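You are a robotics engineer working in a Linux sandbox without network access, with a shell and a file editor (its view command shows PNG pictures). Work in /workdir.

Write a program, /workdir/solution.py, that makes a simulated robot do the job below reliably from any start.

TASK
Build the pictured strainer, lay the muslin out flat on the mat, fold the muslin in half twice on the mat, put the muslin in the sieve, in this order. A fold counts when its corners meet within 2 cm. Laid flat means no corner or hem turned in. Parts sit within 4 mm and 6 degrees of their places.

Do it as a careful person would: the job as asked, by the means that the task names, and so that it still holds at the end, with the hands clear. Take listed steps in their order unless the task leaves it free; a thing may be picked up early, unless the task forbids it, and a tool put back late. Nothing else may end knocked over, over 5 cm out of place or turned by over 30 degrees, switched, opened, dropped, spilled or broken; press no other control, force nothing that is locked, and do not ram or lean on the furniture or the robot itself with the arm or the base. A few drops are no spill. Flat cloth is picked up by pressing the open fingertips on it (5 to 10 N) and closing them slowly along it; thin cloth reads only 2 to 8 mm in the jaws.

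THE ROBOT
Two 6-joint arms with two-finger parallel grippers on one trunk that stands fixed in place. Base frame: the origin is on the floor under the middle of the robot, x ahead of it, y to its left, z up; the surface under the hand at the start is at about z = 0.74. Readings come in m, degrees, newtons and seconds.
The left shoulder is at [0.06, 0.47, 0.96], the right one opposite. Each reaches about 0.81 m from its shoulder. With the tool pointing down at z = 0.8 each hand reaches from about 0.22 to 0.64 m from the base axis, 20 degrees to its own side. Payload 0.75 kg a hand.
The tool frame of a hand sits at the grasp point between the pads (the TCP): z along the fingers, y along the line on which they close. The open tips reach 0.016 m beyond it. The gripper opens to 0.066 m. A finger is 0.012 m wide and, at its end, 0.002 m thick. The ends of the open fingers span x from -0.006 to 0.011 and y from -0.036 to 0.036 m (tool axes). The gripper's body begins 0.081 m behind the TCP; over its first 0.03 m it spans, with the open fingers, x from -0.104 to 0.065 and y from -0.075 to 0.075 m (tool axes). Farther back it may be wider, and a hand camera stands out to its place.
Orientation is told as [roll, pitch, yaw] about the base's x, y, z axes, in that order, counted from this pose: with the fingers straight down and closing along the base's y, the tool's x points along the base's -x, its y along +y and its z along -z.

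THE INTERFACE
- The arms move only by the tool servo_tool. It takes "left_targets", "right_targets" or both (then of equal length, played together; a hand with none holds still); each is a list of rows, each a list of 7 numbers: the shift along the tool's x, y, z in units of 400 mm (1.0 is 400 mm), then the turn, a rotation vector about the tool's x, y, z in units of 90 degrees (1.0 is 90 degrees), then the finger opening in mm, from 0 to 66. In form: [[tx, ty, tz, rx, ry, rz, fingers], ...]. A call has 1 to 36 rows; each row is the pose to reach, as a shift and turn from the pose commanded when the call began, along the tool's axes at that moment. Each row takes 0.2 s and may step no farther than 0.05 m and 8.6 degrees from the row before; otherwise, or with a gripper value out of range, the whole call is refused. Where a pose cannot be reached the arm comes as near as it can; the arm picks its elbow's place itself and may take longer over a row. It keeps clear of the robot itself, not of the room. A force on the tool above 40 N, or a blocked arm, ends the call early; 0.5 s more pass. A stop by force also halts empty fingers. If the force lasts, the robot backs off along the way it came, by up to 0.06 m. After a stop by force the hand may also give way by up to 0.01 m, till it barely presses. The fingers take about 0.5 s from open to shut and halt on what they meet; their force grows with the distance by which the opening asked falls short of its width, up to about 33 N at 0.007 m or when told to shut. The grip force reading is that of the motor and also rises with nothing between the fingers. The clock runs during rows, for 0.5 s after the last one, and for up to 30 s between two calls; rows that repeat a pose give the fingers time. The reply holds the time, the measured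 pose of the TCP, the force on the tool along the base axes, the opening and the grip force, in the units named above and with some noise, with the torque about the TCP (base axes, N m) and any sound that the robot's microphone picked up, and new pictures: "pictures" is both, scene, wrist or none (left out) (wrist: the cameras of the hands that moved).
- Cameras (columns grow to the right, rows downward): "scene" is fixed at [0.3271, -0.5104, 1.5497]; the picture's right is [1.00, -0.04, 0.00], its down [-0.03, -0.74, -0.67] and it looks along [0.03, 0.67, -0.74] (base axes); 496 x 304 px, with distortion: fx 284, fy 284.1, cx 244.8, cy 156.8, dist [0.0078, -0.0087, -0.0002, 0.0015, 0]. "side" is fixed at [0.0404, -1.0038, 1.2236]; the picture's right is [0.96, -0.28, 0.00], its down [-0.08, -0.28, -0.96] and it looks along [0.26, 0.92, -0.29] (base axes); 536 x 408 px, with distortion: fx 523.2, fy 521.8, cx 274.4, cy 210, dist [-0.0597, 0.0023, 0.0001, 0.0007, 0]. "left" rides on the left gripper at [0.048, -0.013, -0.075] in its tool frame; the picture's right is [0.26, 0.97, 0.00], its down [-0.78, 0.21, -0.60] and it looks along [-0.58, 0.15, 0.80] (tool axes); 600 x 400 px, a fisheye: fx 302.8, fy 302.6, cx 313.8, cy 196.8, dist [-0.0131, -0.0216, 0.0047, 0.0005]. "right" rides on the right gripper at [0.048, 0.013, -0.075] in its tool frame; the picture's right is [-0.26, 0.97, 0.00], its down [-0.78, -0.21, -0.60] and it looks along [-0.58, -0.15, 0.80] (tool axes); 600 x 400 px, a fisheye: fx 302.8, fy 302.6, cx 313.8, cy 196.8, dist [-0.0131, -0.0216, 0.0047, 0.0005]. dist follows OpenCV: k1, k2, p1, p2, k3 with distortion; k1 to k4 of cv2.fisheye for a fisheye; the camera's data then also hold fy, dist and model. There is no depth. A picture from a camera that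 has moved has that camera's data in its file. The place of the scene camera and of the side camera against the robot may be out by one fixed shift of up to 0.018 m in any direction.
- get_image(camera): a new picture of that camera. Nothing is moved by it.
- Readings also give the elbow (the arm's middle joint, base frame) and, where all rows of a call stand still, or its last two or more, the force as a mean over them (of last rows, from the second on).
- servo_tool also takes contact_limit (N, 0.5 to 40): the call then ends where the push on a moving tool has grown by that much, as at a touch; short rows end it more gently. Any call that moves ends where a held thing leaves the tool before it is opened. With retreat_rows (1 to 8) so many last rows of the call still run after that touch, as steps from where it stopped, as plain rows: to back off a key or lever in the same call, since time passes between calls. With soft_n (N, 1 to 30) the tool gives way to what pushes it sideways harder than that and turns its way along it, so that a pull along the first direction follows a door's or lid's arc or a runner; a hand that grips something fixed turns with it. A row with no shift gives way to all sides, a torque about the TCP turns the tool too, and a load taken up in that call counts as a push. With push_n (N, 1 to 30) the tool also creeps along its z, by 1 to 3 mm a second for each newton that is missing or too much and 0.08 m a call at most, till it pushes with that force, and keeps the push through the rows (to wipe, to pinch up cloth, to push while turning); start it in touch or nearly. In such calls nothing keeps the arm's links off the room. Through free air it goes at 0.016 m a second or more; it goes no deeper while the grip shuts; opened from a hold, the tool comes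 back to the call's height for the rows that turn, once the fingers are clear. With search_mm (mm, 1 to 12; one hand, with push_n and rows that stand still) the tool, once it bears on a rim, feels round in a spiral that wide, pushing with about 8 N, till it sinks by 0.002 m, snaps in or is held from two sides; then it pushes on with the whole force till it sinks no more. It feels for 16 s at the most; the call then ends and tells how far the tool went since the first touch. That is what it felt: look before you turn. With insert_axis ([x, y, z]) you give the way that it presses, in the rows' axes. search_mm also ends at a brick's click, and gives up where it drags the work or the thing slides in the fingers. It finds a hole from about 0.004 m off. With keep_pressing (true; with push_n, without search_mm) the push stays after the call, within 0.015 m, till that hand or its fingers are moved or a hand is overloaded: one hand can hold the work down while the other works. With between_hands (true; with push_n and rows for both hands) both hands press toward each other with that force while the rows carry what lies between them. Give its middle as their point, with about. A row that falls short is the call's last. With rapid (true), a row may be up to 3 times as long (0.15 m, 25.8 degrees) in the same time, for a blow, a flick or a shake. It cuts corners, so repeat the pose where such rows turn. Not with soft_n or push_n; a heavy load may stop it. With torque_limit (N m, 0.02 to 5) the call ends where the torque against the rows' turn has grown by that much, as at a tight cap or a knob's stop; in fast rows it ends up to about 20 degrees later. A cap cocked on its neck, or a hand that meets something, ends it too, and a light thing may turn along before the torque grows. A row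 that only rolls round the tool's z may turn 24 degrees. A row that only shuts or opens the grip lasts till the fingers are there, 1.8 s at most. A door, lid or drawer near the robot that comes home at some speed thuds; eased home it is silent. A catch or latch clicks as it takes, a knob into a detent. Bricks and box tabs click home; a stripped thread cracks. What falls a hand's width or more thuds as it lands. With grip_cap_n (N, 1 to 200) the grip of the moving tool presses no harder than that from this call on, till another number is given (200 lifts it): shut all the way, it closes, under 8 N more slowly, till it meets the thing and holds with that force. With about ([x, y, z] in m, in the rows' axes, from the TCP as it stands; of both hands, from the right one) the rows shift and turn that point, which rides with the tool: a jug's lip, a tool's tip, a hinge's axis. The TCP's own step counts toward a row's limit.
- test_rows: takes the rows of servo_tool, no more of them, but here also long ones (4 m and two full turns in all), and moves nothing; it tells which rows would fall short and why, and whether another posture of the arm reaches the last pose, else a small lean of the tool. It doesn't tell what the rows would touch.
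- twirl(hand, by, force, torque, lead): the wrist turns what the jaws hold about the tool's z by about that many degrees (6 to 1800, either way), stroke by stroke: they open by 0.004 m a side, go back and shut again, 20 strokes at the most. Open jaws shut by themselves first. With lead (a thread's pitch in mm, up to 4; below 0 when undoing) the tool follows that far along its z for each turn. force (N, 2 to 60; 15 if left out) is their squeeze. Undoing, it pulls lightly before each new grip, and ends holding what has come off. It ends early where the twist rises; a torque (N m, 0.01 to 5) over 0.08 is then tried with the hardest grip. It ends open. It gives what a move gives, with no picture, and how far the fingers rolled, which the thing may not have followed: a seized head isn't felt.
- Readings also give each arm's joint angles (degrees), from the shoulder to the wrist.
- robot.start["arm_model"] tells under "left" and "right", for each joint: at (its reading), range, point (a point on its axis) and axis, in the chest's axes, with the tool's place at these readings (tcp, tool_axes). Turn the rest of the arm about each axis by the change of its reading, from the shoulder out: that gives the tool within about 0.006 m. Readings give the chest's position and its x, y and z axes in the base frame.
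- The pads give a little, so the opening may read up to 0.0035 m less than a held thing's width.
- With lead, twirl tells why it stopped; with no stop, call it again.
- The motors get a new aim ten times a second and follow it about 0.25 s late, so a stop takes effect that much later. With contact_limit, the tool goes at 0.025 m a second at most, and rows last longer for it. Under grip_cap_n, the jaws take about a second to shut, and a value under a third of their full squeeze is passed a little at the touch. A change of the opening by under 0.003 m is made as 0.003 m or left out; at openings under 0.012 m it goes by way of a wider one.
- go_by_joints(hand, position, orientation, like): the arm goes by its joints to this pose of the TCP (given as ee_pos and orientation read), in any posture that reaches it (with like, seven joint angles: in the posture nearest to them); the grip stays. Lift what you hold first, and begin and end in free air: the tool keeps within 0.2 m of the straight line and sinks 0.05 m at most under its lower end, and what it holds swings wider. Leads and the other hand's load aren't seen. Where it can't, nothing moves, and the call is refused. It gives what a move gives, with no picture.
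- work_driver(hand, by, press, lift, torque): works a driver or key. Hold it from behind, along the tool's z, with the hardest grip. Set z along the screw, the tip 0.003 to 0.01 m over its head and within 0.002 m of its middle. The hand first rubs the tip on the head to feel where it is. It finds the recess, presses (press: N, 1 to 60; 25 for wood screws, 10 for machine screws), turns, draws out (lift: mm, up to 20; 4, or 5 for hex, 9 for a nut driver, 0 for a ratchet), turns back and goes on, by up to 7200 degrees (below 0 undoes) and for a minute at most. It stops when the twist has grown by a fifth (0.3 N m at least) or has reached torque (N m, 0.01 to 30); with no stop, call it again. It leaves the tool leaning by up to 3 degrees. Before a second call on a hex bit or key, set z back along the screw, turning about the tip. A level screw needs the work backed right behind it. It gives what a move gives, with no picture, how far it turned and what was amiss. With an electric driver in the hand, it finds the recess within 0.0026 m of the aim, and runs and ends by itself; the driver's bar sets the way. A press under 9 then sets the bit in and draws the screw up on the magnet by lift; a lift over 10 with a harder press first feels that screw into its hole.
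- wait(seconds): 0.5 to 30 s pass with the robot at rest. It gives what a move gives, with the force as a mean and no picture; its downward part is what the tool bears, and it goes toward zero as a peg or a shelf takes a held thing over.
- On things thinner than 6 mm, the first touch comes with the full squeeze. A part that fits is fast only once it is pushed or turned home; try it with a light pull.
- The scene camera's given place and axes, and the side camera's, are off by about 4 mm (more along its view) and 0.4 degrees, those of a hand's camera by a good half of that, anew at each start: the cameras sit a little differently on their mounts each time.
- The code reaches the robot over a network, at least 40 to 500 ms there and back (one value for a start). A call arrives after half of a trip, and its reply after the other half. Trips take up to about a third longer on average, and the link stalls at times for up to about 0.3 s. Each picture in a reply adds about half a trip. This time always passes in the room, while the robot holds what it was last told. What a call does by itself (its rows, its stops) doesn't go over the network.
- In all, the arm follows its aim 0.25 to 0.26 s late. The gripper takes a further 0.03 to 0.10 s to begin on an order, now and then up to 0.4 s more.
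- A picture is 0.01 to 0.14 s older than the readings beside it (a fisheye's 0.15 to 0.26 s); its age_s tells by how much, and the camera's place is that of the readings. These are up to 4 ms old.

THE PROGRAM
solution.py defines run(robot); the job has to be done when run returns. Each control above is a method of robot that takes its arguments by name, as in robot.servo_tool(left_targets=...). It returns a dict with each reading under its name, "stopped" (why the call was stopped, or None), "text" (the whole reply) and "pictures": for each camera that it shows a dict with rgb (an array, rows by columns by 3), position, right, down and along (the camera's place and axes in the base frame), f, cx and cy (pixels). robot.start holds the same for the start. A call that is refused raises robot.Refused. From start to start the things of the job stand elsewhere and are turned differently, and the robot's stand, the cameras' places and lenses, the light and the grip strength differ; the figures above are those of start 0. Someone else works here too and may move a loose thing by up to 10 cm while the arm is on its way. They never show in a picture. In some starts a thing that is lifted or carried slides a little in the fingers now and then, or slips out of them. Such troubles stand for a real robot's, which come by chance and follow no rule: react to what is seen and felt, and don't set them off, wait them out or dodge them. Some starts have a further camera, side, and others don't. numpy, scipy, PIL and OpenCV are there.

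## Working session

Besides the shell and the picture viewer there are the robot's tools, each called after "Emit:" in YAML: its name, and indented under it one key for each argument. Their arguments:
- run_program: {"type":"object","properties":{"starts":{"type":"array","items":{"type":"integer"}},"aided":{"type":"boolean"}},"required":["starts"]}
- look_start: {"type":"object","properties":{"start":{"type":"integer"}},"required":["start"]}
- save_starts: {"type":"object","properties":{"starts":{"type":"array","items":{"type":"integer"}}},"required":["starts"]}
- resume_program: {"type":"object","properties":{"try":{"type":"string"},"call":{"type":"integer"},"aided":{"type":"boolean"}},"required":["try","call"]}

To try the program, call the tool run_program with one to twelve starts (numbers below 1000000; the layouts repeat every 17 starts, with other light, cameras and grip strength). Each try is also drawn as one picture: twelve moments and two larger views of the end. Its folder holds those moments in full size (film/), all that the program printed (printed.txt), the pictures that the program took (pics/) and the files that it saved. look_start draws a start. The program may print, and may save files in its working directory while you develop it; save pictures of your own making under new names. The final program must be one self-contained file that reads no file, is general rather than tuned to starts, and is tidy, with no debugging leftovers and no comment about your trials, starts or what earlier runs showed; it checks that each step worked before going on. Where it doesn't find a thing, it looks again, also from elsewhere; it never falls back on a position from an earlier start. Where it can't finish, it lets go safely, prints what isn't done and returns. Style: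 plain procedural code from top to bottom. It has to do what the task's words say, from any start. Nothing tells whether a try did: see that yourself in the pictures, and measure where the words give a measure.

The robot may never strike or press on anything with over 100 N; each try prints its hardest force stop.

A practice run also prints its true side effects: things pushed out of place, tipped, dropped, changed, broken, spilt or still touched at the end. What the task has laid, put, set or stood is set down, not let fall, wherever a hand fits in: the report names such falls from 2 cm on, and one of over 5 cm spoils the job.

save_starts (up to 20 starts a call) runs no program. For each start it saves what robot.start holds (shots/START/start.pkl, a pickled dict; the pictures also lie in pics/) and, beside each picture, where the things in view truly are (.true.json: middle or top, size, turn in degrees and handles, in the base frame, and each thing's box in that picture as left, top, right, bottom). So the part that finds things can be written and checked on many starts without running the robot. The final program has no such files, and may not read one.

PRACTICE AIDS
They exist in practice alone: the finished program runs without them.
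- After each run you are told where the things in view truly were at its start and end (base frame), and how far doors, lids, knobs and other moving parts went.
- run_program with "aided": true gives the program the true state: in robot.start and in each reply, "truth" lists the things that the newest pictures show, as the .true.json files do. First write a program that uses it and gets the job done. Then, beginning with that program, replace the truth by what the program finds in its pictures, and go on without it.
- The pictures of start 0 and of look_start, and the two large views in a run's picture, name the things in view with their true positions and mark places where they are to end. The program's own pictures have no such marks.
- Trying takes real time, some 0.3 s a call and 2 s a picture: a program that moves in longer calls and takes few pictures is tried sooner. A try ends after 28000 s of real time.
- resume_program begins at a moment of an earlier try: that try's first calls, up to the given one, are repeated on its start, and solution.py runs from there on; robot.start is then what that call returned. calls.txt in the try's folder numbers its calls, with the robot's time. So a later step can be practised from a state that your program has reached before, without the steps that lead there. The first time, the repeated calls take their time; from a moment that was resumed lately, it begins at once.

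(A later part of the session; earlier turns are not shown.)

```bash
cd /workdir && cat src/55_build.py
```

```text
# ---------------------------------------------------------------- building the strainer

HELD_DOUBT = spread([0.0015, 0.001, 0.002], np.radians([2.0, 2.0, 1.5]))
SLIPS = [np.r_[0, 0, slide, np.radians(turn), 0] for slide in (0.0, 0.006, 0.012)
         for turn in ((0, 0), (5, 0), (-5, 0), (11, 0), (-11, 0), (0, 6), (0, -6), (0, 13), (0, -13))]

# Where the fingertips meet on a part (how far out and down, how far they lean in, at how many places round it),
# how wide it is there, and how far the fingers open (mm). The hopper is taken across its lip and the plate's edge.
GRIPS = {"dish": {"out": 0.0375, "down": 0.01, "lean": 0.0, "places": 12, "width": 0.003, "open": 26.0},
         "can": {"out": 0.0265, "down": 0.018, "lean": 0.0, "places": 12, "width": 0.003, "open": 26.0},
         "hopper": {"out": 0.1043, "down": 0.0032, "lean": 0.085, "places": 2, "width": 0.0306, "open": 46.0},
         "sieve": {"out": 0.0835, "down": 0.02, "lean": 0.0, "places": 4, "width": 0.009, "open": 30.0},
         **dict.fromkeys(POSTS, {"width": 0.018, "open": 38.0})}


def grasps_of(w, name):
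    """The left tool's poses that grip a part where it stands, each with a cost."""
    place, grip = place_of(w, name), GRIPS[name]
    if name in POSTS:
        way = outward(w, "left", place[:3, 3]) - yaw_of(place)
        return [(place @ pose(R, -UP * 0.011 - R @ [0.003, 0, 0]), 4 * lean) for lean in (0.0, 0.12, 0.24, 0.36)
                for R in (tool_axes(way + turn, -lean) for turn in np.arange(-1.2, 1.3, 0.3))]
    return [(place @ at_tip(rot(heading(angle + np.pi / 2) * grip["lean"]) @ tool_axes(angle + flip),
                            grip["out"] * heading(angle) - UP * grip["down"]), -10 * (place[2, :3] @ heading(angle)) * grip["out"])
            for angle in np.arange(grip["places"]) * 2 * np.pi / grip["places"] for flip in (-np.pi / 2, np.pi / 2)]


def finger_room(w, T, opening):
    """The least gap between the open fingers and what stands there."""
    tips = [[0.003, side * (opening / 2000 + out), z, radius] for side in (-1, 1)
            for out, z, radius in ((0.0, 0.008, 0.008), (0.004, -0.01, 0.013), (0.008, -0.035, 0.018))]
    return room_left(np.c_[apply(T, np.array(tips)[:, :3]), np.array(tips)[:, 3]], w["blocks"].values())


def seat_of(w, job, turn):
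    """Where a part belongs, turned by this much."""
    return place_of(w, job["on"]) @ upright(*job["at"], turn)


def choose_grasp(w, job):
    """The grip (the tool's pose in the part's frame) and the turn of the seat that suit both ends of the way."""
    name, options = job["part"], []
    place, period = place_of(w, name), THINGS[name]["period"]
    unturned = wrap(yaw_of(place) - yaw_of(place_of(w, job["on"])))
    for T, cost in grasps_of(w, name):
        if not (fits(w, "left", T, 0.002) and fits(w, "left", raised(T, 0.035), 0.002)):
            continue
        for turn in np.arange(-np.pi, np.pi, period) if period else unturned + np.array([0.0, 0.7, -0.7]):
            goal = seat_of(w, job, turn) @ inv(place) @ T
            ends = [split_turn(w["left"], end)[2] - outward(w, "left", end[:3, 3]) for end in (T, goal)]
            if fits(w, "left", goal, 0.002) and fits(w, "left", raised(goal, 0.04), 0.002):
                room = min(finger_room(w, T, GRIPS[name]["open"]), room_left(arm_balls(w, "left", T), w["blocks"].values()), 0.02)
                near = max(0.26 - np.linalg.norm(goal[:2, 3] - w["left"]["points"][1][:2]), 0)
                options.append((cost - 60 * room + 8 * near + 0.1 * (ends[0] ** 2 + ends[1] ** 2) + abs(wrap(turn - unturned))
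                                + 2 * (abs(ends[1] - ends[0]) > 2) + w["chance"].uniform(0, 0.1), inv(place) @ T, turn))
    if not options:
        raise GiveUp("no way to grip the " + name)
    return min(options, key=lambda option: option[0])[1:]


def last_view(w):
    pictures = w["reply"]["pictures"]
    return make_view(w, "left", pictures["left"]) if "left" in pictures else look(w, "left")


def take(w, name, grip):
    """Grip a part; give its pose in the tool's frame, or None if it was not there."""
    over = raised(place_of(w, name) @ grip, 0.03 + max(THINGS[name]["above"] - tip_of(grip)[2] - 0.015, 0))
    start = tool(w, "left")
    height = max(start[2, 3], over[2, 3] + 0.03)
    travel(w, {"left": within_reach(w["left"], raised(over, min(height - over[2, 3], 0.06)))}, {"left": [over]},
           grip=GRIPS[name]["open"], learn=True, pictures="wrist")
    loosen(w, name, 0.001, 0.005)
    if not spot(w, last_view(w), name, share=0.48):
        return None
    w["blocks"].pop(name)
    goal = place_of(w, name) @ grip
    move(w, "left", raised(goal, over[2, 3] - goal[2, 3] - 0.012), goal, step=0.012, learn=True)
    settle(w, "left", goal, 0.0012, TIP, 2)
    print("at grasp", miss_of(w, "left", goal, TIP) * 1e3, w["left"]["force"])  # DEV
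    held = inv(tool(w, "left")) @ place_of(w, name)
    if np.linalg.norm(miss_of(w, "left", goal, TIP)) < 0.005:
        set_grips(w, ["left"], 0.0)
        print("gripped", w["left"]["opening"], w["reply"]["left_grasp_force"])  # DEV
        if holds(w, name):
            return held
    release(w, name)
    note_block(w, name)
    return None


def holds(w, name):
    """Whether the opening is what the part's wall or shaft gives."""
    width = GRIPS[name]["width"]
    return max(width - 0.0045, 0.0002) < w["left"]["opening"] < width + 0.004


def release(w, name):
    """Open the fingers and lift them clear."""
    T = tool(w, "left")
    set_grips(w, ["left"], min(GRIPS[name]["open"], 1000 * w["left"]["opening"] + 16))
    for _ in range(3):
        if move(w, "left", raised(T, 0.03), within_reach(w["left"], raised(T, 0.06)), step=0.02):
            break
    regain_aims(w, ["left"])


def pose_in_hand(w, view, name, gripped):
    """Fit the held part's pose in the tool's frame, trying slides and tilts if it is not as it was gripped."""
    shape, to_camera, options = THINGS[name]["shape"], inv(mount(w, "left")), [(0.0, gripped)]
    for slip in SLIPS:
        held = pose(p=TIP / 2) @ from6(slip) @ pose(p=-TIP / 2) @ gripped
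        doubt = motions(held) @ HELD_DOUBT @ motions(held).T
        fit = fit_outline(view, to_camera @ held, shape, doubt, reaches_for(view, to_camera @ held, doubt, shape))
        if fit["share"] > (0.7 if slip.any() else 0.45) and fit["hits"] > 15:
            options.append((fit["share"] * fit["hits"] / (1.4 if slip.any() else 1.0), inv(to_camera) @ fit["pose"]))
        if not slip.any(): first = fit  # DEV
        if fit["share"] > (0.9 if slip.any() else 0.75):
            break
    print("in hand", name, first["hits"], round(first["share"], 2), round(max(o[0] for o in options), 1), (to6(max(options, key=lambda option: option[0])[1] @ inv(gripped)) * [1e3, 1e3, 1e3, 57.3, 57.3, 57.3]).round(1), w["left"]["opening"])  # DEV
    return max(options, key=lambda option: option[0])[1]


def footprint(name, place, step=0.01):
    return apply(place, rectangle(*THINGS[name]["half"], 0, ANY, step)[:, :3])


def way_over(w, name, start, seat):
    """The part's poses that lift it clear of the others and bring it over its seat."""
    thing = THINGS[name]
    lifted = raised(start, (0.07 if name == "hopper" else 0.025) + max(thing["half"]) * np.sin(tilt_of(start)))
    taller = [block for block in w["blocks"].values() if block[0][2, 3] > lifted[2, 3] - thing["below"]]
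    asides = [shifted(levelled(lifted), 0.02 * (k > 0) * heading(k * np.pi / 4)) for k in range(9)]
    aside = max(asides, key=lambda T: min([0.02] + [beyond_block(block, footprint(name, T)).min() for block in taller]))
    swept = np.vstack([footprint(name, between(aside, seat, share)) for share in np.linspace(0, 1, 25)])
    tops = [block[0][2, 3] for block in w["blocks"].values() if beyond_block(block, swept).min() < 0.02]
    height = max(max(tops + [TABLE]) + 0.016 + thing["below"], lifted[2, 3], seat[2, 3] + 0.025)
    return [lifted, raised(aside, min(0.01, height - aside[2, 3])), *(raised(T, height - T[2, 3]) for T in (aside, seat))]


def hide_held(w, view, name, held):
    thing = THINGS[name]
    half_x, half_y = thing["half"]
    plan = np.array([[x, y, 0] for x in (-half_x, half_x) for y in (-half_y, half_y)])
    plan = plan if thing["period"] else circle([0, 0, 0], 1.05 * half_x, ANY, 10)[:, :3]
    lowest = plan * (0.1 if name == "hopper" else 1) - UP * thing["below"]
    hide(view, apply(inv(mount(w, "left")) @ held, np.vstack([plan + UP * thing["above"], lowest])))


def aim_afresh(w, job, gripped):
    """From the last picture, measure the part in the hand and what it goes on; give the part's pose in the tool's frame."""
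    view = last_view(w)
    held = pose_in_hand(w, view, job["part"], gripped)
    hide_held(w, view, job["part"], held)
    loosen(w, job["on"], 0.001, 0.003)
    job["seen"] = bool(spot(w, view, job["on"], share=0.55, hits=20)) or job["seen"]
    return held


def lower_in(w, job, goal, foot):
    """Lower the part from just above its seat until it rests; tell whether it sank in."""
    entry = raised(goal, job["depth"] + 0.005)
    move(w, "left", entry, step=0.006, learn=True)
    settle(w, "left", entry, 0.0006, foot)
    print("at entry", miss_of(w, "left", entry, foot) * 1e3, w["left"]["force"])  # DEV
    free = w["left"]["force"][2]
    for height in (job["depth"] / 2 - 0.001, -0.002) if job["depth"] else (-0.001,):
        move(w, "left", raised(goal, height), step=0.003)
        print("lowered", round(height * 1e3), miss_of(w, "left", goal, foot) * 1e3, w["left"]["force"])  # DEV
        if height > 0 and (w["left"]["force"][2] > free + 5 or miss_of(w, "left", goal, foot)[2] > height + 0.0035):
            return False
    return miss_of(w, "left", goal, foot)[2] < max(job["depth"] / 2, 0.004)


def move_holding(w, name, *goals, **options):
    """Move the held part; tell whether it is still in the hand."""
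    for _ in range(3):
        if move(w, "left", *goals, **options) or not holds(w, name):
            break
        regain_aims(w, ["left"])
        goals = goals[-2:]
    return holds(w, name)


def put_back(w, name, route):
    """Take the held part back along its route, and set it down where it came from."""
    regain_aims(w, ["left"])
    if move_holding(w, name, *route[:0:-1], step=0.025) and move_holding(w, name, raised(route[0], 0.001), step=0.005):
        release(w, name)
        note_block(w, name)


def bring(w, job, gripped, turn):
    """Carry the held part to its seat and set it down; tell whether it was let go there."""
    name, origin = job["part"], tool(w, "left")
    route = [within_reach(w["left"], T @ inv(gripped)) for T in way_over(w, name, origin @ gripped, seat_of(w, job, turn))]
    if not (move_holding(w, name, route[0], step=0.01) and move_holding(w, name, *route[1:], step=0.03, pictures="wrist")):
        return False
    part_state(w, name, "over", gripped)  # DEV
    job["seen"] = bool(THINGS[name]["period"])
    held = aim_afresh(w, job, gripped)
    part_state(w, name, "measured", held)  # DEV
    for attempt in range(6):
        near = raised(seat_of(w, job, turn) @ inv(held), job["depth"] + 0.011)
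        if not move_holding(w, name, near, step=0.015, learn=True, pictures="wrist"):
            return False
        held = aim_afresh(w, job, gripped)
        part_state(w, name, "near", held)  # DEV
        goal = shifted(seat_of(w, job, turn) @ inv(held), 0.0015 * (attempt > 1) * heading(1.6 * attempt))
        if not job["seen"]:
            break
        if (lower_in(w, job, goal, apply(held, [0, 0, -0.1 if name in POSTS else 0])) or not job["depth"]) and holds(w, name):
            assume(w, name, upright(*(tool(w, "left") @ held)[:3, 3], yaw_of(seat_of(w, job, turn))), 0.002, 0.003, 0.02, 0.03)
            release(w, name)
            return True
        regain_aims(w, ["left"])
    if holds(w, name):
        put_back(w, name, [origin @ gripped @ inv(held), *route])
        recheck(w, job["on"])
    return False


def sits(w, job):
    """Whether a picture shows the part in its seat."""
    name, thing = job["part"], THINGS[job["part"]]
    note_block(w, name)
    middle = place_of(w, "base")[:3, 3] + UP * (place_of(w, name)[2, 3] - THINGS["base"]["top"] - 0.02)
    turn = split_turn(w["left"], tool(w, "left"))[2] - outward(w, "left", middle)
    seen = False
    for own in ([turn] if thing["period"] else [None, turn]) + [turn - np.sign(turn) * 1.2]:
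        view = look(w, "left") if own is None else view_of(w, middle, own, 0.3 if thing["period"] else 0.24, 0.5)
        loosen(w, job["on"], 0.001, 0.003)
        spot(w, view, job["on"], share=0.55)
        if spot(w, view, name, share=0.55):
            seen, off = True, inv(seat_of(w, job, 0.0)) @ place_of(w, name)
            print("off seat", name, off[:3, 3] * 1e3, np.degrees([wrap(yaw_of(off), thing["period"] or 7), tilt_of(off)]))  # DEV
            part_state(w, name, "set")  # DEV
            if (np.linalg.norm(off[:2, 3]) < 0.0032 and abs(off[2, 3]) < 0.003 and tilt_of(off) < (0.03 if thing["period"] else 0.07)
                    and (not thing["period"] or abs(wrap(yaw_of(off), thing["period"])) < 0.07)):
                return True
    if not seen:
        find_again(w, name)
    return False


def fit_part(w, job):
    """Pick a part up, set it in its seat and check it, several times if need be."""
    name = job["part"]
    for _ in range(5):
        w["blocks"].pop(name, None)
        grip, turn = choose_grasp(w, job)
        note_block(w, name)
        print("PART", name, np.degrees(turn).round(), np.degrees(split_turn(w["left"], place_of(w, name) @ grip)).round(), grip[:3, 3])  # DEV
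        gripped = take(w, name, grip)
        if gripped is not None and bring(w, job, gripped, turn):
            if sits(w, job):
                return
            continue
        if name not in w["blocks"]:
            assume(w, name, upright(*(tool(w, "left") @ gripped)[:2, 3], THINGS[name]["below"] + TABLE + 0.006))
        regain_aims(w, ["left"])
        rise(w, ["left"], 0.04)
        find_again(w, name)
    raise GiveUp("the %s does not sit in its place" % name)


def build_strainer(w):
    """Fit the parts in the leaflet's order; a job tells the part, what it goes on and where, and how deep it sinks in."""
    fit_part(w, {"part": "dish", "on": "base", "at": (0, 0, 0.012), "depth": 0.012})
    dish = apply(inv(place_of(w, "base")), place_of(w, "dish")[:3, 3])
    fit_part(w, {"part": "can", "on": "base", "at": (dish[0] / 2, dish[1] / 2, 0.044), "depth": 0.0})
    posts = sorted(POSTS, key=lambda name: place_of(w, name)[0, 3])
    holes = sorted(HOLES, key=lambda hole: apply(place_of(w, "base"), hole)[:2] @ [1.0, 0.1])
    for name, hole in zip(posts, holes):
        fit_part(w, {"part": name, "on": "base", "at": hole + UP * 0.1, "depth": 0.011})
    fit_part(w, {"part": "hopper", "on": "base", "at": (0, 0, 0.104), "depth": 0.011})
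    fit_part(w, {"part": "sieve", "on": "hopper", "at": (0, 0, 0.034), "depth": 0.008})
```

```bash
cd /workdir && cat src/35_filter.py | sed -n 1,40p; sed -n 90,130p src/50_things.py; cat src/52_find.py; cat lint.py
```

```text
# ---------------------------------------------------------------- calibration
# One Kalman filter holds, for each arm, its six joint errors, the error of its camera's mount
# and that of its height over the table, and for each rigid thing its place, its turn and its lean.

ARM_DOUBT = np.r_[np.radians([0.8, 0.8, 0.8, 2.0, 2.0, 2.0]), [0.003] * 3, np.radians([0.3] * 3), 0.008]
JITTER = spread([0.0004] * 3, np.radians([0.1] * 3))


def new_world(robot):
    start = robot.start
    w = {"robot": robot, "state": np.zeros(26), "doubt": spread(ARM_DOUBT, ARM_DOUBT), "slots": {}, "blocks": {},
         "found": set(), "chance": np.random.default_rng(0), "held_at": [], "missed_at": [], "let_go_at": np.zeros(3),
         "on_mat": False, "same_hem": False, "folded_twice": False}
    for hand in HANDS:
        w[hand] = new_arm(start, hand)
    take_readings(w, start)
    for hand in HANDS:
        picture = start["pictures"][hand]
        left, _, right = np.linalg.svd(np.c_[picture["right"], picture["down"], picture["along"]])
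        w[hand]["mount"] = inv(w[hand]["read"]) @ pose(left @ right, picture["position"])
        w[hand]["aim"] = w[hand]["read"]
    return w


def slot_of(w, name):
    return slice(w["slots"][name], w["slots"][name] + 6)


def place_of(w, name, state=None):
    x, y, z, yaw, *lean = (w["state"] if state is None else state)[slot_of(w, name)]
    return pose(rot([*lean, 0.0]) @ rot(UP * yaw), (x, y, z))


def assume(w, name, T, across=0.015, height=0.0004, turn=0.1, tilt=0.0):
    """Start afresh with a thing at about this pose."""
    if name not in w["slots"]:
        w["slots"][name] = len(w["state"])
        w["state"], w["doubt"] = np.pad(w["state"], (0, 6)), np.pad(w["doubt"], (0, 6))
    own, lean = slot_of(w, name), lean_of(T[:3, 2])
    return (inside / inside.sum() - band / band.sum()).astype(np.float32)


def match_tint(view, thing, z):
    """The poses at height z where the view shows a patch most like the thing, best first."""
    colour, seen = overhead(view, z)
    evidence = ((likeness(view, colour, thing) - 0.5) * seen)[::2, ::2].astype(np.float32)
    yaws = np.arange(0, max(thing["period"], 0.01), 0.07)
    scores = np.array([cv2.filter2D(evidence, -1, stencil(thing, yaw, 2 * CELL), borderType=cv2.BORDER_CONSTANT) for yaw in yaws])
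    view["_scores"] = []  # DEV
    return [upright(*xy, z, yaws[scores[:, row, column].argmax()])
            for xy, row, column in peaks(scores.max(0), MAP_XY[::2, ::2], 0.25, 0.04, 2, view["_scores"])]


def peaks(scores, places, least, apart, count, log=[]):
    """The places of the highest scores, with their rows and columns."""
    scores, found = scores.copy(), []
    while len(found) < count and scores.max() > least:
        row, column = np.unravel_index(scores.argmax(), scores.shape)
        log.append(round(float(scores.max()), 2))  # DEV
        found.append((places[row, column], row, column))
        scores[np.linalg.norm(places - places[row, column], axis=2) < apart] = -1
    return found


def match_posts(views, z):
    """The poses where these views agree best on an upright post with its shoulder at height z."""
    places, total, count = MAP_XY[:, MAP_XY.shape[1] // 2:], 0.0, 0.0
    for view in views:
        for depth in (-0.034, -0.024, 0.002, 0.008, 0.02, 0.04, 0.06, 0.08, 0.095, 0.118):
            axis = np.dstack([places, np.full(places.shape[:2], z - depth)])
            middle = pixels(view, axis)
            side = pixels(view, axis + 0.009 * unit(np.cross(UP, axis - view["camera"][:3, 3]))) - middle
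            colours = [sample(view["smooth"], middle + share * side) for share in (-1.4, -0.6, 0.6, 1.4)]
            edges = [np.minimum(np.linalg.norm(colours[k] - colours[k + 1], axis=2) / 30, 1) for k in (0, 2)]
            wooden = np.minimum(*(likeness(view, colour, THINGS[POSTS[0]]) for colour in colours[1:3]))
            free = sample(view["free"], middle, cv2.INTER_NEAREST)
            total = total + (1.0 if 0 < depth < 0.1 else -1.0) * free * wooden * np.sqrt(edges[0] * edges[1])
            count = count + 0.7 * free
    views[0]["_scores"], views[0]["_map"] = [], total / (count + 7.0)  # DEV
    return [upright(*xy, z) for xy, _, _ in peaks(total / (count + 7.0), places, 0.2, 0.025, 7, views[0]["_scores"])]


# ---------------------------------------------------------------- finding the rigid things

SURVEY = [((0.35, 0.40), 0.0), ((0.36, 0.64), 1.0), ((0.53, 0.62), 0.0), ((0.50, 0.56), -1.1), ((0.50, 0.40), 0.9),
          ((0.42, 0.10), 0.9), ((0.42, 0.12), -1.2)]
FARTHER = [((0.52, 0.70), 1.0), ((0.32, 0.74), -0.8), ((0.60, 0.45), 0.0), ((0.30, 0.50), 2.2), ((0.50, 0.22), 0.0)]
LANDMARKS = ("base", "hopper", "sieve", "mat")


def levelled(T):
    return pose(rot(-lean_of(T[:3, 2])) @ T[:3, :3], T[:3, 3])


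def tilt_of(T):
    return np.linalg.norm(lean_of(T[:3, 2]))


def note_block(w, name, margin=0.0):
    thing, place = THINGS[name], place_of(w, name)
    if name != "mat":
        top = raised(levelled(place), thing["above"] + max(thing["half"]) * np.sin(tilt_of(place)))
        w["blocks"][name] = (top, *np.add(thing["half"], margin))


def beyond_block(block, points):
    """How far points lie outside a block, seen from above."""
    top, half_x, half_y = block
    return np.linalg.norm(np.maximum(np.abs(apply(inv(top), points)[..., :2]) - [half_x, half_y], 0), axis=-1)


def spot(w, view, name, seen_at=None, **limits):
    """Look for a thing where it is expected in the view; give the fit if it was there."""
    thing = THINGS[name]
    clear = without_surroundings(w, view, place_of(w, name)[2, 3] + thing["above"] + 0.003, name)
    fit = observe(w, clear, name, thing["shape"], seen_at, **limits)
    view["camera"] = clear["camera"]
    if fit:
        note_block(w, name)
    return fit


def view_of(w, target, turn, distance=0.32, ahead=0.62, hand="left"):
    """Take a view of the target from the nearest of these turns that the arm can do."""
    for own in sorted(np.arange(-2.4, 2.5, 0.3), key=lambda own: abs(own - turn)):
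        T = watch_pose(w, hand, target, own, distance, ahead=ahead)
        if T is not None:
            return watch(w, {hand: T})[0]
    return look(w, hand)


def learn_from_landmarks(w, view):
    """Find the large things by their tints and fit them, which also calibrates the arm."""
    for name in LANDMARKS:
        thing = THINGS[name]
        matches = match_tint(without_surroundings(w, view, np.inf), thing, thing["top"])
        known = name in w["found"]
        if matches and not known:
            assume(w, name, matches[0], 0.05, 0.001 if name == "hopper" else 0.0004, 0.2)
        if matches:
            place = place_of(w, name)
            rough = upright(*matches[0][:3, 3], yaw_of(place) + wrap(yaw_of(matches[0]) - yaw_of(place), thing["period"]))
            if spot(w, view, name, rough, hits=25 if name == "mat" else 50):
                w["found"].add(name)
                continue
        if known and len(w["found"]) > 2 and np.trace(w["doubt"][:6, :6]) < 0.03 ** 2:
            spot(w, view, name)


def vacant(w, name, T):
    """Whether no other thing is known to be where this one might seem to be."""
    others, room = (POSTS, 0.011) if name in POSTS else (["sieve", "hopper"], 0.001) if name in ("dish", "can") else ([], 0)
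    return all(beyond_block(w["blocks"][other], T[:3, 3]) > room for other in others if other != name and other in w["blocks"])


def locate(w, name, views, z, height=0.001, tilt=0.0):
    """Search these views for a thing at about height z, and take the pose that they confirm best; tell whether any did."""
    thing = THINGS[name]
    for view in views:
        view["camera"] = camera_pose(w, view)
    guesses = match_posts(views, z) if name in POSTS else [T for view in views for T in match_tint(view, thing, z)]
    guesses = [T for T in guesses if vacant(w, name, T)][:6]
    if tilt > 0.1:
        guesses += [pose(rot(0.3 * heading(k * np.pi / 3)) @ T[:3, :3], T[:3, 3]) for T in guesses[:3] for k in range(6)]
    if name not in w["slots"]:
        assume(w, name, upright(0, 0, z))
    before, best = (w["state"], w["doubt"]), (0.0, None)
    w["quiet"] = True  # DEV
    for T in guesses:
        w["state"], w["doubt"] = before[0].copy(), before[1].copy()
        assume(w, name, T, 0.005, height, 0.05, tilt)
        seen = [fit for view in views if (fit := spot(w, view, name, share=0.68))]
        merit = sum(fit["hits"] * fit["share"] ** 2 for fit in seen) * (len(seen) > 1 and vacant(w, name, place_of(w, name)))
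        best = max(best, (merit, (w["state"], w["doubt"])), key=lambda option: option[0])
        if merit > 0 and sum(fit["share"] > 0.85 for fit in seen) >= min(len(views), 3):
            break
    w["quiet"] = False  # DEV
    w["state"], w["doubt"] = best[1] or before
    print("locate", name, len(guesses), round(best[0]), w["state"][slot_of(w, name)])  # DEV
    w["blocks"].pop(name, None)
    if best[0] > 0:
        w["found"].add(name)
        note_block(w, name)
    return best[0] > 0


def survey(w):
    """Look over the table until the arm is calibrated and every rigid thing is found."""
    w["blocks"]["unknown"], views = (upright(0.6, 0.4, 0.88), 0.4, 0.6), []
    travel(w, {"right": park(w, "right")})
    for (x, y), turn in SURVEY + FARTHER:
        views.append(view_of(w, [x, y, 0.78], turn))
        unknown = w["blocks"].pop("unknown")
        learn_from_landmarks(w, views[-1])
        if len(views) >= len(SURVEY):
            for name in (name for name in THINGS if name not in w["found"]):
                locate(w, name, views, THINGS[name]["top"])
            if len(w["found"]) == len(THINGS):
                w["blocks"]["stand"] = (raised(place_of(w, "hopper"), -0.004), 0.11, 0.095)
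                return
        w["blocks"]["unknown"] = unknown
    raise GiveUp("cannot find: " + ", ".join(sorted(set(THINGS) - w["found"])))


def find_again(w, name):
    """Find a thing that is not where it was: look round its last place first, then all over the table."""
    last, views = place_of(w, name)[:3, 3], []
    doubts = (0.0004, 0.0) if name in ("base", "mat") else (0.008, 0.05 if name in POSTS else 0.15)
    nearby = [((last + 0.06 * heading(2.1 * k))[:2], turn) for k, turn in enumerate((0.7, -0.7, 1.8))]
    for (x, y), turn in nearby + SURVEY + FARTHER:
        note_block(w, name, 0.08)
        views.append(view_of(w, [x, y, last[2] - THINGS[name]["below"] / 2], turn))
        if len(views) > 1 and locate(w, name, views[-4:], last[2], *doubts):
            return
    raise GiveUp("cannot find the %s again" % name)


def recheck(w, name, distance=0.32):
    """Make sure that a thing is still where it was, or find it again."""
    for turn in (0.6, -0.6):
        view = view_of(w, place_of(w, name)[:3, 3], turn, distance)
        loosen(w, name, 0.003, 0.015)
        if spot(w, view, name, share=0.55):
            return
    find_again(w, name)
"""undefined names and unused top-level names"""
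import ast,sys,builtins,symtable
src=open(sys.argv[1]).read();t=ast.parse(src)
top=symtable.symtable(src,'x','exec');names={s.get_name() for s in top.get_symbols() if s.is_assigned() or s.is_imported() or s.is_namespace()}
used=set()
def walk(tab):
    for s in tab.get_symbols():
        if s.is_referenced() and (s.is_global() or tab is top):
            used.add(s.get_name())
            if s.get_name() not in names and not hasattr(builtins,s.get_name()): print('UNDEFINED',s.get_name(),'in',tab.get_name())
        if tab is not top and s.is_local() and not s.is_referenced() and not s.get_name().startswith(('_','.')) and not any(s.get_name() in [x.get_name() for x in c.get_symbols()] for c in tab.get_children()): print('unused local',s.get_name(),'in',tab.get_name())
    for c in tab.get_children(): walk(c)
walk(top);print('unused',sorted(names-used))
```

```bash
cd /workdir && cat rp.py | head -30; ls runs/044_start87 | head -20; head -c 1500 runs/044_start87/calls.txt; ls runs/044_start87/pics | head; cat dev.py; cat hooks.py | head -30
```

```text
"""load the library and logged runs offline"""
import glob, pickle, os, sys
exec(''.join(open(f).read() for f in sorted(glob.glob('/workdir/src/[1-8]*.py'))))
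np.set_printoptions(precision=4,suppress=True,linewidth=190)
def load(run):
    if not os.path.isdir(run): run=glob.glob(f'/workdir/runs/{run}*')[0]
    s,L=pickle.load(open(run+'/log.pkl','rb'))
    files={c:sorted(glob.glob(f'{run}/pics/*_{c}.png')) for c in('left','right','scene','side')}
    need={c:sum(c in r.get('pictures',{}) for r in [s]+[l[2] for l in L]) for c in files}
    files={c:f[len(f)-need[c]:] for c,f in files.items()}
    for r in [s]+[l[2] for l in L]:
        for c,p in r.get('pictures',{}).items():
            p['file']=files[c].pop(0);p['rgb']=cv2.imread(p['file'])[...,::-1].copy()
    return s,L
class Replay:
    class Refused(Exception): pass
    class End(BaseException): pass
    def __init__(s,run,upto=None): s.start,s.L=load(run);s.k=0;s.upto=upto or len(s.L)
    def __getattr__(s,name):
        def call(**k):
            if s.k>=s.upto: raise s.End('end')
            n,kk,r=s.L[s.k]
            if n!=name: raise s.End(f'diverged at {s.k}: {name} vs {n}')
            s.k+=1
            if 'refused' in r: raise s.Refused(r['refused'])
            return r
        return call
def mmdeg(v): return np.r_[v[:3]*1e3,np.degrees(v[3:])].round(2)
def save(name,img,scale=1):
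    if scale!=1: img=cv2.resize(img,None,fx=scale,fy=scale,interpolation=cv2.INTER_CUBIC if scale>1 else cv2.INTER_AREA)
calls.txt
ck_012.pkl
ck_023.pkl
ck_037.pkl
ck_052.pkl
ck_064.pkl
ck_087.pkl
corners.png
film
film.png
log.pkl
log.txt
map_012.png
map_023.png
map_037.png
map_052.png
map_087.png
map_114.png
map_134.png
map_154.png
1 1.0 s go_by_joints
2 2.1 s go_by_joints
3 5.1 s servo_tool
4 12.3 s servo_tool
5 20.3 s servo_tool
6 22.6 s servo_tool
7 24.8 s servo_tool
8 26.7 s servo_tool
9 28.8 s servo_tool
10 30.1 s servo_tool
11 32.5 s servo_tool
12 38.3 s servo_tool
13 43.3 s servo_tool
14 45.8 s servo_tool
15 46.9 s servo_tool
16 49.9 s servo_tool
17 52.2 s servo_tool
18 60.4 s servo_tool
19 62.1 s servo_tool
20 68.2 s servo_tool
21 70.8 s servo_tool
22 73.1 s servo_tool
23 77.3 s servo_tool
24 85.8 s servo_tool
25 88.4 s servo_tool
26 89.5 s servo_tool
27 93.0 s servo_tool
28 95.3 s servo_tool
29 99.7 s servo_tool
30 101.6 s servo_tool
31 103.8 s servo_tool
32 105.9 s servo_tool
33 111.5 s servo_tool
34 113.0 s servo_tool
35 115.7 s servo_tool
36 118.1 s servo_tool
37 124.0 s servo_tool
38 132.3 s servo_tool
39 134.9 s servo_tool
40 136.0 s servo_tool
41 139.5 s servo_tool
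42 141.8 s servo_tool
43 146.4 s servo_tool
44 148.3 s servo_tool
45 150.4 s servo_tool
46 152.4 s servo_tool
47 159.3 s servo_tool
48 160.8 s servo_tool
49 163.6 s servo_tool
50 166.0 s servo_tool
51 174.3 s servo_tool
52 175.6 s servo_tool
53 184.6 s servo_tool
54 186.1 s servo_tool
55 188.7 s servo_tool
56 189.8 s servo_tool
57 198.6 s servo_tool
58 200.9 s servo_tool
59 205.5 s servo_tool
60 210.6 s servo_tool
61 212.1 s servo_tool
62 214.4 s servo_tool
63 216.6 s servo_tool
64 224.4 s servo_tool
65 230.7 s servo_tool
66 235.9 s servo_tool
67 238.5 s servo_tool
68 242.0 s servo_tool
69 244.2 s servo_tool
70 248.1 s servo_to000_left.json
000_left.png
000_right.json
000_right.png
000_scene.json
000_scene.png
000_side.json
000_side.png
003_left.json
003_left.png

# ---- development wrapper
import pickle as _pickle, traceback as _tb, time as _time, builtins as _b
_LOG = []
_OUT = []
_NOW = {"t": 0}
def print(*a):
    _OUT.append("[%3d %5.1f] " % (len(_LOG), _NOW["t"]) + " ".join(str(np.round(x, 4)) if isinstance(x, (np.ndarray, float)) else str(x) for x in a))
def _strip(r):
    r = dict(r); r["pictures"] = {c: {k: v for k, v in p.items() if k != "rgb"} for c, p in r.get("pictures", {}).items()}
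    return r
class _Rec:
    def __init__(s, robot): s.r = robot; s.start = robot.start; s.Refused = robot.Refused
    def __getattr__(s, name):
        def call(**k):
            try: r = getattr(s.r, name)(**k)
            except s.Refused as e:
                _LOG.append((name, k, {"refused": str(e)})); print("REFUSED", name, str(e)); raise
            _LOG.append((name, k, _strip(r))); _NOW["t"] = r.get("t", _NOW["t"])
            if r.get("stopped"): print("stopped:", r["stopped"])
            return r
        return call
_run = run
def run(robot):
    np.set_printoptions(precision=4, suppress=True, linewidth=200)
    t0 = _time.time(); c0 = _time.process_time()
    try: _run(_Rec(robot))
    except Exception: _OUT.append(_tb.format_exc()); _b.print(_OUT[-1][-400:])
    _pickle.dump((_strip(robot.start), _LOG), open("log.pkl", "wb"))
    open("log.txt", "w").write("\n".join(_OUT) + "\n")
    _b.print("wall %.0f cpu %.0f" % (_time.time() - t0, _time.process_time() - c0), _OUT[-1][-150:] if _OUT else "")

def begin_fold(w, n, way, extra):
    if w.get("true_corners") is None: w["_n"] = 0; return
    c = w["true_corners"].copy(); o = np.argsort(c @ way); w["_n"], w["_way"], w["_c0"] = n, way, c
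    if n == 1:
        print("SIDE", extra); w["_up"], w["_low"] = (sorted(p, key=lambda i: -c[i, 1]) for p in (o[2:], o[:2]))
        print("F0 upper z", (c[w["_up"], 2] * 1e3 - 744).round(), "lower z", (c[w["_low"], 2] * 1e3 - 744).round(), "hems", np.linalg.norm(c[w["_up"][0]] - c[w["_up"][1]]).round(3), np.linalg.norm(c[w["_low"][0]] - c[w["_low"][1]]).round(3), "open", w["open"])
    else:
        w["_goal"] = extra; pairs_state(w, "before")
def ends_state(w, ends):
    if w.get("_n"): print("lower est-true", [((ends[h]["corner"] - w["true_corners"][i]) @ np.c_[ends[h]["way"], ends[h]["aside"]] * 1e3).round() for h, i in zip(HANDS, w["_low"])])
def pairs_state(w, tag):
    c = w["true_corners"]; way = w["_way"]; I = lambda v: "%4.0f%4.0f%3.0f" % tuple(v * 1e3); flat = lambda p: p * [1, 1, 0] + UP * .744
    up, low = w["_up"], w["_low"]
    if w["_n"] == 1:
        ac = np.cross(UP, way); ac *= np.sign(ac[1])
        print("F1 %-9s" % tag, " | ".join(I(np.array([way, s * ac, UP]) @ (c[u] - flat(c[l]))) + " lz%3.0f d%3.0f" % (c[l, 2] * 1e3 - 744, np.linalg.norm(c[u] - c[l]) * 1e3) for u, l, s in zip(up, low, (1, -1))), "| lower", c[low, :2].tolist(), "%.3f" % np.linalg.norm(c[low[0]] - c[low[1]]))
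    else:
        r = int(way[1] < 0); ac = np.cross(UP, way); F = np.array([way, ac * np.sign(ac @ w["open_side"]), UP]); o = flat(c[low[r]])
        d = np.linalg.norm(c[:, None] - c[None], axis=2).max(); d2 = np.linalg.norm(c[:, None, :2] - c[None, :, :2], axis=2).max()
        print("F2 %-9s L2%s | U2%s | U1%s | L1%s | spread %.0f planar %.0f" % (tag, I(F @ (c[low[r]] - w["_goal"])), I(F @ (c[up[r]] - o)), I(F @ (c[up[1 - r]] - o)), I(F @ (c[low[1 - r]] - o)), d * 1e3, d2 * 1e3))
_cloth_state = cloth_state
def cloth_state(w, tag=""):
    if "truth" not in w["reply"]: return
    w.setdefault("true_corners", None); c = _cloth_state(w, tag)
    if w.get("_n"): pairs_state(w, tag)
    return c
def corner_map(w, view, end):
    N = 180; g = np.stack(np.meshgrid(np.linspace(.045, -.045, N), np.linspace(-.045, .045, N), indexing="ij"), -1)
    P = end["corner"] + g[..., :1] * end["way"] + g[..., 1:] * end["aside"]; v = dict(view, camera=camera_pose(w, view))
```

```bash
cd /workdir && for d in runs/043_*; do echo "== $d"; grep -E "FOLDED|F2 (trued|lifted|hanging|down|laid|end|seen)|carry|in sieve" $d/log.txt | awk '/FOLDED/{f=1} f' | cut -c1-150 | tail -9; done
```

```text
== runs/043_start75
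[336 950.2] FOLDED
[338 960.1] F2 seen      L2   6  -9  1 | U2  -3   2  4 | U1   9   6  1 | L1   9   3  8 | spread 13 planar 13
[338 960.1] carry (-0.008, 0.04, 0.04, 0.0042) [-0.6 -0.8  0. ] 0.0 [ -4.   3. -39.] [ 0. -0. -3.]
[345 980.0] F2 lifted    L2   0  -9  1 | U2   2   1  8 | U1 -47  -4 75 | L1 -57  -4 92 | spread 107 planar 58
[351 993.2] F2 seen      L2   1  -8  1 | U2   4   2  4 | U1  21   9  1 | L1  28   6 11 | spread 30 planar 28
== runs/043_start76
[244 748.8] F2 lifted    L2  -5  -2  1 | U2  -1  -2  2 | U1 -58  -0 71 | L1 -58 -22 70 | spread 93 planar 62
[250 763.5] F2 seen      L2  -5  -2  1 | U2   1  -2  1 | U1 -12  10  1 | L1 -12   1  3 | spread 17 planar 17
[250 763.5] carry (-0.008, 0.048, 0.048, 0.0042) [-0.5 -0.8  0. ] 0.0 [ -4.   2. -32.] [  0.  -0. -10.]
[257 784.9] F2 lifted    L2 -83 -31 64 | U2  -9   8 74 | U1 -15  29 79 | L1 -10  22 79 | spread 36 planar 33
[260 793.2] F2 hanging   L2  50 215278 | U2 -10   5289 | U1 -26  21296 | L1 -15  17294 | spread 38 planar 34
[261 798.3] F2 down      L2 104 242127 | U2  -6   8138 | U1 -21  24146 | L1 -12  17142 | spread 37 planar 32
[263 803.0] F2 laid      L2 125 275120 | U2 -13   1122 | U1 -26  10130 | L1 -17   2126 | spread 30 planar 28
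[270 818.9] in sieve 0.56 0.0 209.3462 254.9534 9881
[270 818.9] F2 end       L2 124 280120 | U2 -11   0120 | U1 -22   7120 | L1 -10   2120 | spread 23 planar 23
== runs/043_start77
[349 1063.9] FOLDED
[351 1074.1] F2 seen      L2   1   1  1 | U2 -20 -21  4 | U1   6   3  7 | L1  -4  -3  3 | spread 36 planar 36
[351 1074.1] carry (-0.008, 0.04, 0.04, 0.0042) [-0.7 -0.7  0. ] 0.0 [ -4.   3. -43.] [ 0. -0. -1.]
[358 1094.9] F2 lifted    L2 -55  -8 71 | U2 -15 -14 51 | U1 -23   7 76 | L1 -20   3 73 | spread 34 planar 24
[361 1102.7] F2 hanging   L2   2 252282 | U2  -3 -19261 | U1 -26 -10284 | L1 -19 -12284 | spread 34 planar 28
[362 1107.6] F2 down      L2  48 294134 | U2 -11 -28129 | U1 -12   1138 | L1 -12  -7138 | spread 30 planar 30
[364 1112.1] F2 laid      L2  65 306122 | U2 -23 -34131 | U1 -21  -1134 | L1 -21 -10133 | spread 42 planar 41
[371 1126.9] in sieve 0.57 0.0 193.5724 254.9634 9926
[371 1126.9] F2 end       L2  65 306120 | U2 -23 -34129 | U1 -21  -2123 | L1 -21 -11123 | spread 42 planar 41
== runs/043_start78
[343 929.9] F2 lifted    L2  -0  -6  1 | U2  -3   1  3 | U1 -53  -1 69 | L1 -78  -1 85 | spread 115 planar 78
[349 947.5] F2 seen      L2   1  -5  1 | U2  -1   2  1 | U1  40  -2  4 | L1  25  13 12 | spread 41 planar 41
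[349 947.5] carry (-0.008, 0.048, 0.048, 0.0042) [-0.6 -0.8  0. ] 0.0 [ -4.   2. -35.] [ 0. -0. -7.]
[356 967.1] F2 lifted    L2  -1  -6  1 | U2  -3   0  2 | U1 -42 -15 80 | L1 -54   6 95 | spread 109 planar 54
[359 974.2] F2 hanging   L2 -31 164 97 | U2   8   9110 | U1 106  30296 | L1  84  41309 | spread 232 planar 111
[360 979.2] F2 down      L2 -32 161 71 | U2   2  10 85 | U1 158  68145 | L1 137  80158 | spread 187 planar 172
[362 983.4] F2 laid      L2 -29 162 69 | U2   0   9 83 | U1 163  82120 | L1 149  90137 | spread 190 planar 183
[369 997.2] in sieve 0.57 0.053 184.8211 249.1732 10066
[369 997.2] F2 end       L2 -29 161 67 | U2   1   8 80 | U1 164  86120 | L1 149  90134 | spread 193 planar 185
== runs/043_start79
[274 767.0] FOLDED
[276 776.8] F2 seen      L2  -7   1  2 | U2   1   8  1 | U1   4   7  9 | L1   6  -0  8 | spread 12 planar 10
[276 776.8] carry (-0.008, 0.04, 0.04, 0.0042) [-0.6 -0.8  0. ] 0.0 [ -4.   3. -34.] [ 0. -0.  2.]
[283 797.1] F2 lifted    L2 -61 -13 69 | U2   0   3 70 | U1  -8   1 79 | L1  -6  -2 80 | spread 13 planar 9
[286 804.7] F2 hanging   L2  30 214283 | U2  -0   2282 | U1 -13  -2293 | L1 -10  -2294 | spread 17 planar 14
[287 809.6] F2 down      L2  68 253135 | U2   1   1138 | U1  -3  -2142 | L1  -0  -3143 | spread 8 planar 5
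[289 814.0] F2 laid      L2  73 268123 | U2  -6   6124 | U1   2   4124 | L1   9  -1125 | spread 16 planar 16
[296 828.8] in sieve 0.6 0.0 192.9696 254.9365 10196
[296 828.8] F2 end       L2  73 268122 | U2  -6   6123 | U1   4   5124 | L1  10  -0123 | spread 17 planar 17
== runs/043_start80
[382 1114.7] F2 lifted    L2   1   2  1 | U2  -8   3 12 | U1 -73   3 75 | L1 -75  -7 76 | spread 106 planar 75
[388 1128.3] F2 seen      L2   1   2  1 | U2  -6   4  7 | U1 -11   9 15 | L1 -12  -3 13 | spread 20 planar 14
[388 1128.3] carry (-0.008, 0.048, 0.048, 0.0042) [-0.7 -0.8  0. ] 0.0 [ -3.   3. -41.] [ 0. -0. -0.]
[395 1148.3] F2 lifted    L2 -75 -15 82 | U2 -12  15 84 | U1 -22  25 88 | L1 -27  12 86 | spread 34 planar 33
[398 1156.3] F2 hanging   L2  -5 255297 | U2 -20   2297 | U1 -35  -2301 | L1 -27  -8300 | spread 35 planar 35
[399 1161.4] F2 down      L2  40 296147 | U2 -17   4145 | U1 -30   4151 | L1 -17  -3151 | spread 31 planar 30
[401 1165.8] F2 laid      L2  59 317120 | U2 -18   3129 | U1 -22  11134 | L1 -12  -3147 | spread 30 planar 25
[408 1180.6] in sieve 0.59 0.0 185.6997 253.6312 10273
[408 1180.6] F2 end       L2  59 321119 | U2 -18   0123 | U1 -20   9129 | L1  -9  -0131 | spread 24 planar 22
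== runs/043_start81
[245 672.9] F2 lifted    L2  -1  -2  4 | U2 -64  -1 77 | U1 -69   3 76 | L1 -70   0 79 | spread 102 planar 70
[251 685.9] F2 seen      L2  -1  -2  3 | U2 -11   1  6 | U1 -10   3 11 | L1  -9   2 17 | spread 17 planar 11
[251 685.9] carry (-0.008, 0.048, 0.048, 0.0042) [-0.6 -0.8  0. ] 0.0 [ -3.   3. -39.] [ 0. -0. -2.]
[258 705.3] F2 lifted    L2 -79  -3 70 | U2  -2  -0 66 | U1   5   0 77 | L1   9  -5 86 | spread 23 planar 12
[261 712.6] F2 hanging   L2  19 223283 | U2  -0  -3279 | U1   2   0292 | L1   9  -0301 | spread 24 planar 10
[262 717.6] F2 down      L2  80 261136 | U2  -7  -1130 | U1  -8   2140 | L1   0   0149 | spread 20 planar 8
[264 721.8] F2 laid      L2  81 275120 | U2   2  -2121 | U1   1  -1125 | L1   5   2128 | spread 9 planar 5
[271 735.8] in sieve 0.57 0.0 162.0442 232.4588 10162
[271 735.8] F2 end       L2  81 275120 | U2   2  -2121 | U1   1  -1125 | L1   4   3126 | spread 8 planar 6
== runs/043_start82
[264 725.3] FOLDED
[266 735.0] F2 seen      L2   7  -5  1 | U2 -12   6  3 | U1   1   6  7 | L1  -7  10  3 | spread 13 planar 13
[266 735.0] carry (-0.008, 0.04, 0.04, 0.0042) [-0.6 -0.8  0. ] 0.0 [ -4.   3. -39.] [ 0. -0.  2.]
[273 754.4] F2 lifted    L2 -51 -25 63 | U2 -19  12 80 | U1 -20   9 90 | L1 -14  19 87 | spread 35 planar 24
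[276 761.8] F2 hanging   L2  43 227277 | U2 -23  -1291 | U1 -23 -11300 | L1 -28  -0301 | spread 37 planar 28
[277 766.6] F2 down      L2  85 268124 | U2 -15   5140 | U1 -14  -3152 | L1 -13   7151 | spread 31 planar 16
[279 770.7] F2 laid      L2  88 290119 | U2 -10   3126 | U1   0   1135 | L1  -5   7127 | spread 16 planar 11
[286 784.6] in sieve 0.6 0.0 171.9059 237.6717 10241
[286 784.6] F2 end       L2  88 293120 | U2  -9  -1121 | U1   3  -2127 | L1  -4   4121 | spread 13 planar 12
== runs/043_start83
[296 785.9] F2 seen      L2   3  -2  0 | U2   3  -0  1 | U1   6   2  2 | L1  -3   2  4 | spread 9 planar 9
[296 785.9] carry (-0.008, 0.04, 0.04, 0.0042) [-0.6 -0.8  0. ] 0.0 [ -4.   3. -38.] [ 0. -0.  0.]
[303 805.3] F2 lifted    L2  -2 -10  4 | U2 -64   4 75 | U1 -59   3 82 | L1 -70   4 78 | spread 102 planar 70
[309 818.6] F2 seen      L2  -2  -3  1 | U2   4   0  2 | U1  -7   7  2 | L1 -16   6  4 | spread 20 planar 20
[309 818.6] carry (-0.008, 0.048, 0.048, 0.0042) [-0.6 -0.8  0. ] 0.0 [ -4.   2. -35.] [ 0. -0.  0.]
[316 838.5] F2 lifted    L2 -14  -6  1 | U2 -64  -0 79 | U1 -66   4 78 | L1 -71   6 71 | spread 102 planar 72
[322 851.8] F2 seen      L2 -13  -4  1 | U2   2   4  1 | U1 -14  11  1 | L1 -22   9  3 | spread 25 planar 25
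[322 851.8] carry (-0.008, 0.034, 0.034, 0.0042) [-0.5 -0.8  0. ] 0.0 [ -5.   3. -33.] [ 0. -0.  0.]
[329 871.3] F2 lifted    L2 -17  -8  1 | U2 -63   2 72 | U1 -60  11 62 | L1 -67   9 68 | spread 95 planar 67
== runs/043_start84
[309 1027.3] F2 seen      L2   9 -11  1 | U2   1   1  1 | U1   4  13  5 | L1   5   9 12 | spread 15 planar 13
[309 1027.3] carry (-0.008, 0.04, 0.04, 0.0042) [-0.7 -0.7  0. ] 0.0 [ -4.   3. -44.] [  0.  -0. -84.]
[316 1050.5] F2 lifted    L2  -1 -14  1 | U2  -2   4  8 | U1 -59   0 85 | L1 -73   4 92 | spread 117 planar 73
[322 1066.0] F2 seen      L2  -0 -14  1 | U2   3   4  2 | U1  13  15  5 | L1  18  16 10 | spread 26 planar 24
[322 1066.0] carry (-0.008, 0.048, 0.048, 0.0042) [-0.7 -0.7  0. ] 0.0 [ -3.   3. -45.] [  0.  -0. -84.]
[329 1088.3] F2 lifted    L2  -1 -13  1 | U2  -2   3  5 | U1 -50   4 75 | L1 -49   6 81 | spread 94 planar 50
[335 1108.6] F2 seen      L2  -1 -13  0 | U2  20   6  1 | U1  32  14  3 | L1  36  19  7 | spread 42 planar 41
[335 1108.6] carry (-0.008, 0.034, 0.034, 0.0042) [-0.7 -0.7  0. ] 0.0 [ -4.   4. -44.] [  0.  -0. -84.]
[342 1131.5] F2 lifted    L2  -4 -12  0 | U2  19   4  4 | U1 -13  10 74 | L1 -17  14 83 | spread 87 planar 37
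== runs/043_start85
[320 875.2] F2 lifted    L2  -6  -6  7 | U2  -1  -3 10 | U1 -40   1 73 | L1 -41 -16 82 | spread 87 planar 44
[326 887.9] F2 seen      L2  -6  -5  4 | U2   1  -4  4 | U1   1  -3 15 | L1   4  -5 15 | spread 13 planar 6
[326 887.9] carry (-0.008, 0.048, 0.048, 0.0042) [-0.7 -0.7  0. ] 0.0 [ -3.   3. -43.] [ 0. -0.  1.]
[333 907.0] F2 lifted    L2 -73 -13 72 | U2  -1  -2 74 | U1   1   3 81 | L1   6  -2 82 | spread 12 planar 7
[336 914.1] F2 hanging   L2  32 207286 | U2  -2  -1287 | U1  -5   4294 | L1   2   3295 | spread 10 planar 7
[337 919.1] F2 down      L2  76 250128 | U2  -1  -2132 | U1  -4   3143 | L1   4   2145 | spread 17 planar 8
[339 925.8] F2 laid      L2  79 259119 | U2   0   0120 | U1   5   8124 | L1  15   9120 | spread 17 planar 17
[346 940.0] in sieve 0.61 0.0 203.2177 254.9338 10250
[346 940.0] F2 end       L2  79 259119 | U2   0   0120 | U1   5  10122 | L1  10  14119 | spread 17 planar 17
== runs/043_start86
[291 922.7] FOLDED
[293 933.3] F2 seen      L2   2   1  1 | U2  -8   0  3 | U1   6   5  1 | L1 -13   0 27 | spread 33 planar 20
[293 933.3] carry (-0.008, 0.04, 0.04, 0.0042) [-0.6 -0.8  0. ] 0.0 [ -4.   3. -37.] [ 0. -0.  2.]
[300 955.5] F2 lifted    L2 -67 -17 79 | U2   1   2 79 | U1  11  -5 75 | L1 -21   8 94 | spread 39 planar 34
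[303 963.7] F2 hanging   L2  33 195287 | U2  -1   0289 | U1  11   2286 | L1 -24 -11303 | spread 41 planar 38
[304 969.0] F2 down      L2  76 238140 | U2  -1   1140 | U1  11   3135 | L1 -22  -7156 | spread 40 planar 34
[306 973.6] F2 laid      L2  80 255128 | U2  -2  -1128 | U1   5   7121 | L1  -4  -9155 | spread 38 planar 18
[313 989.5] in sieve 0.61 0.0 202.652 254.9591 10091
[313 989.5] F2 end       L2  82 257120 | U2  -2  -1121 | U1   7   6120 | L1  -5   6143 | spread 26 planar 12
```

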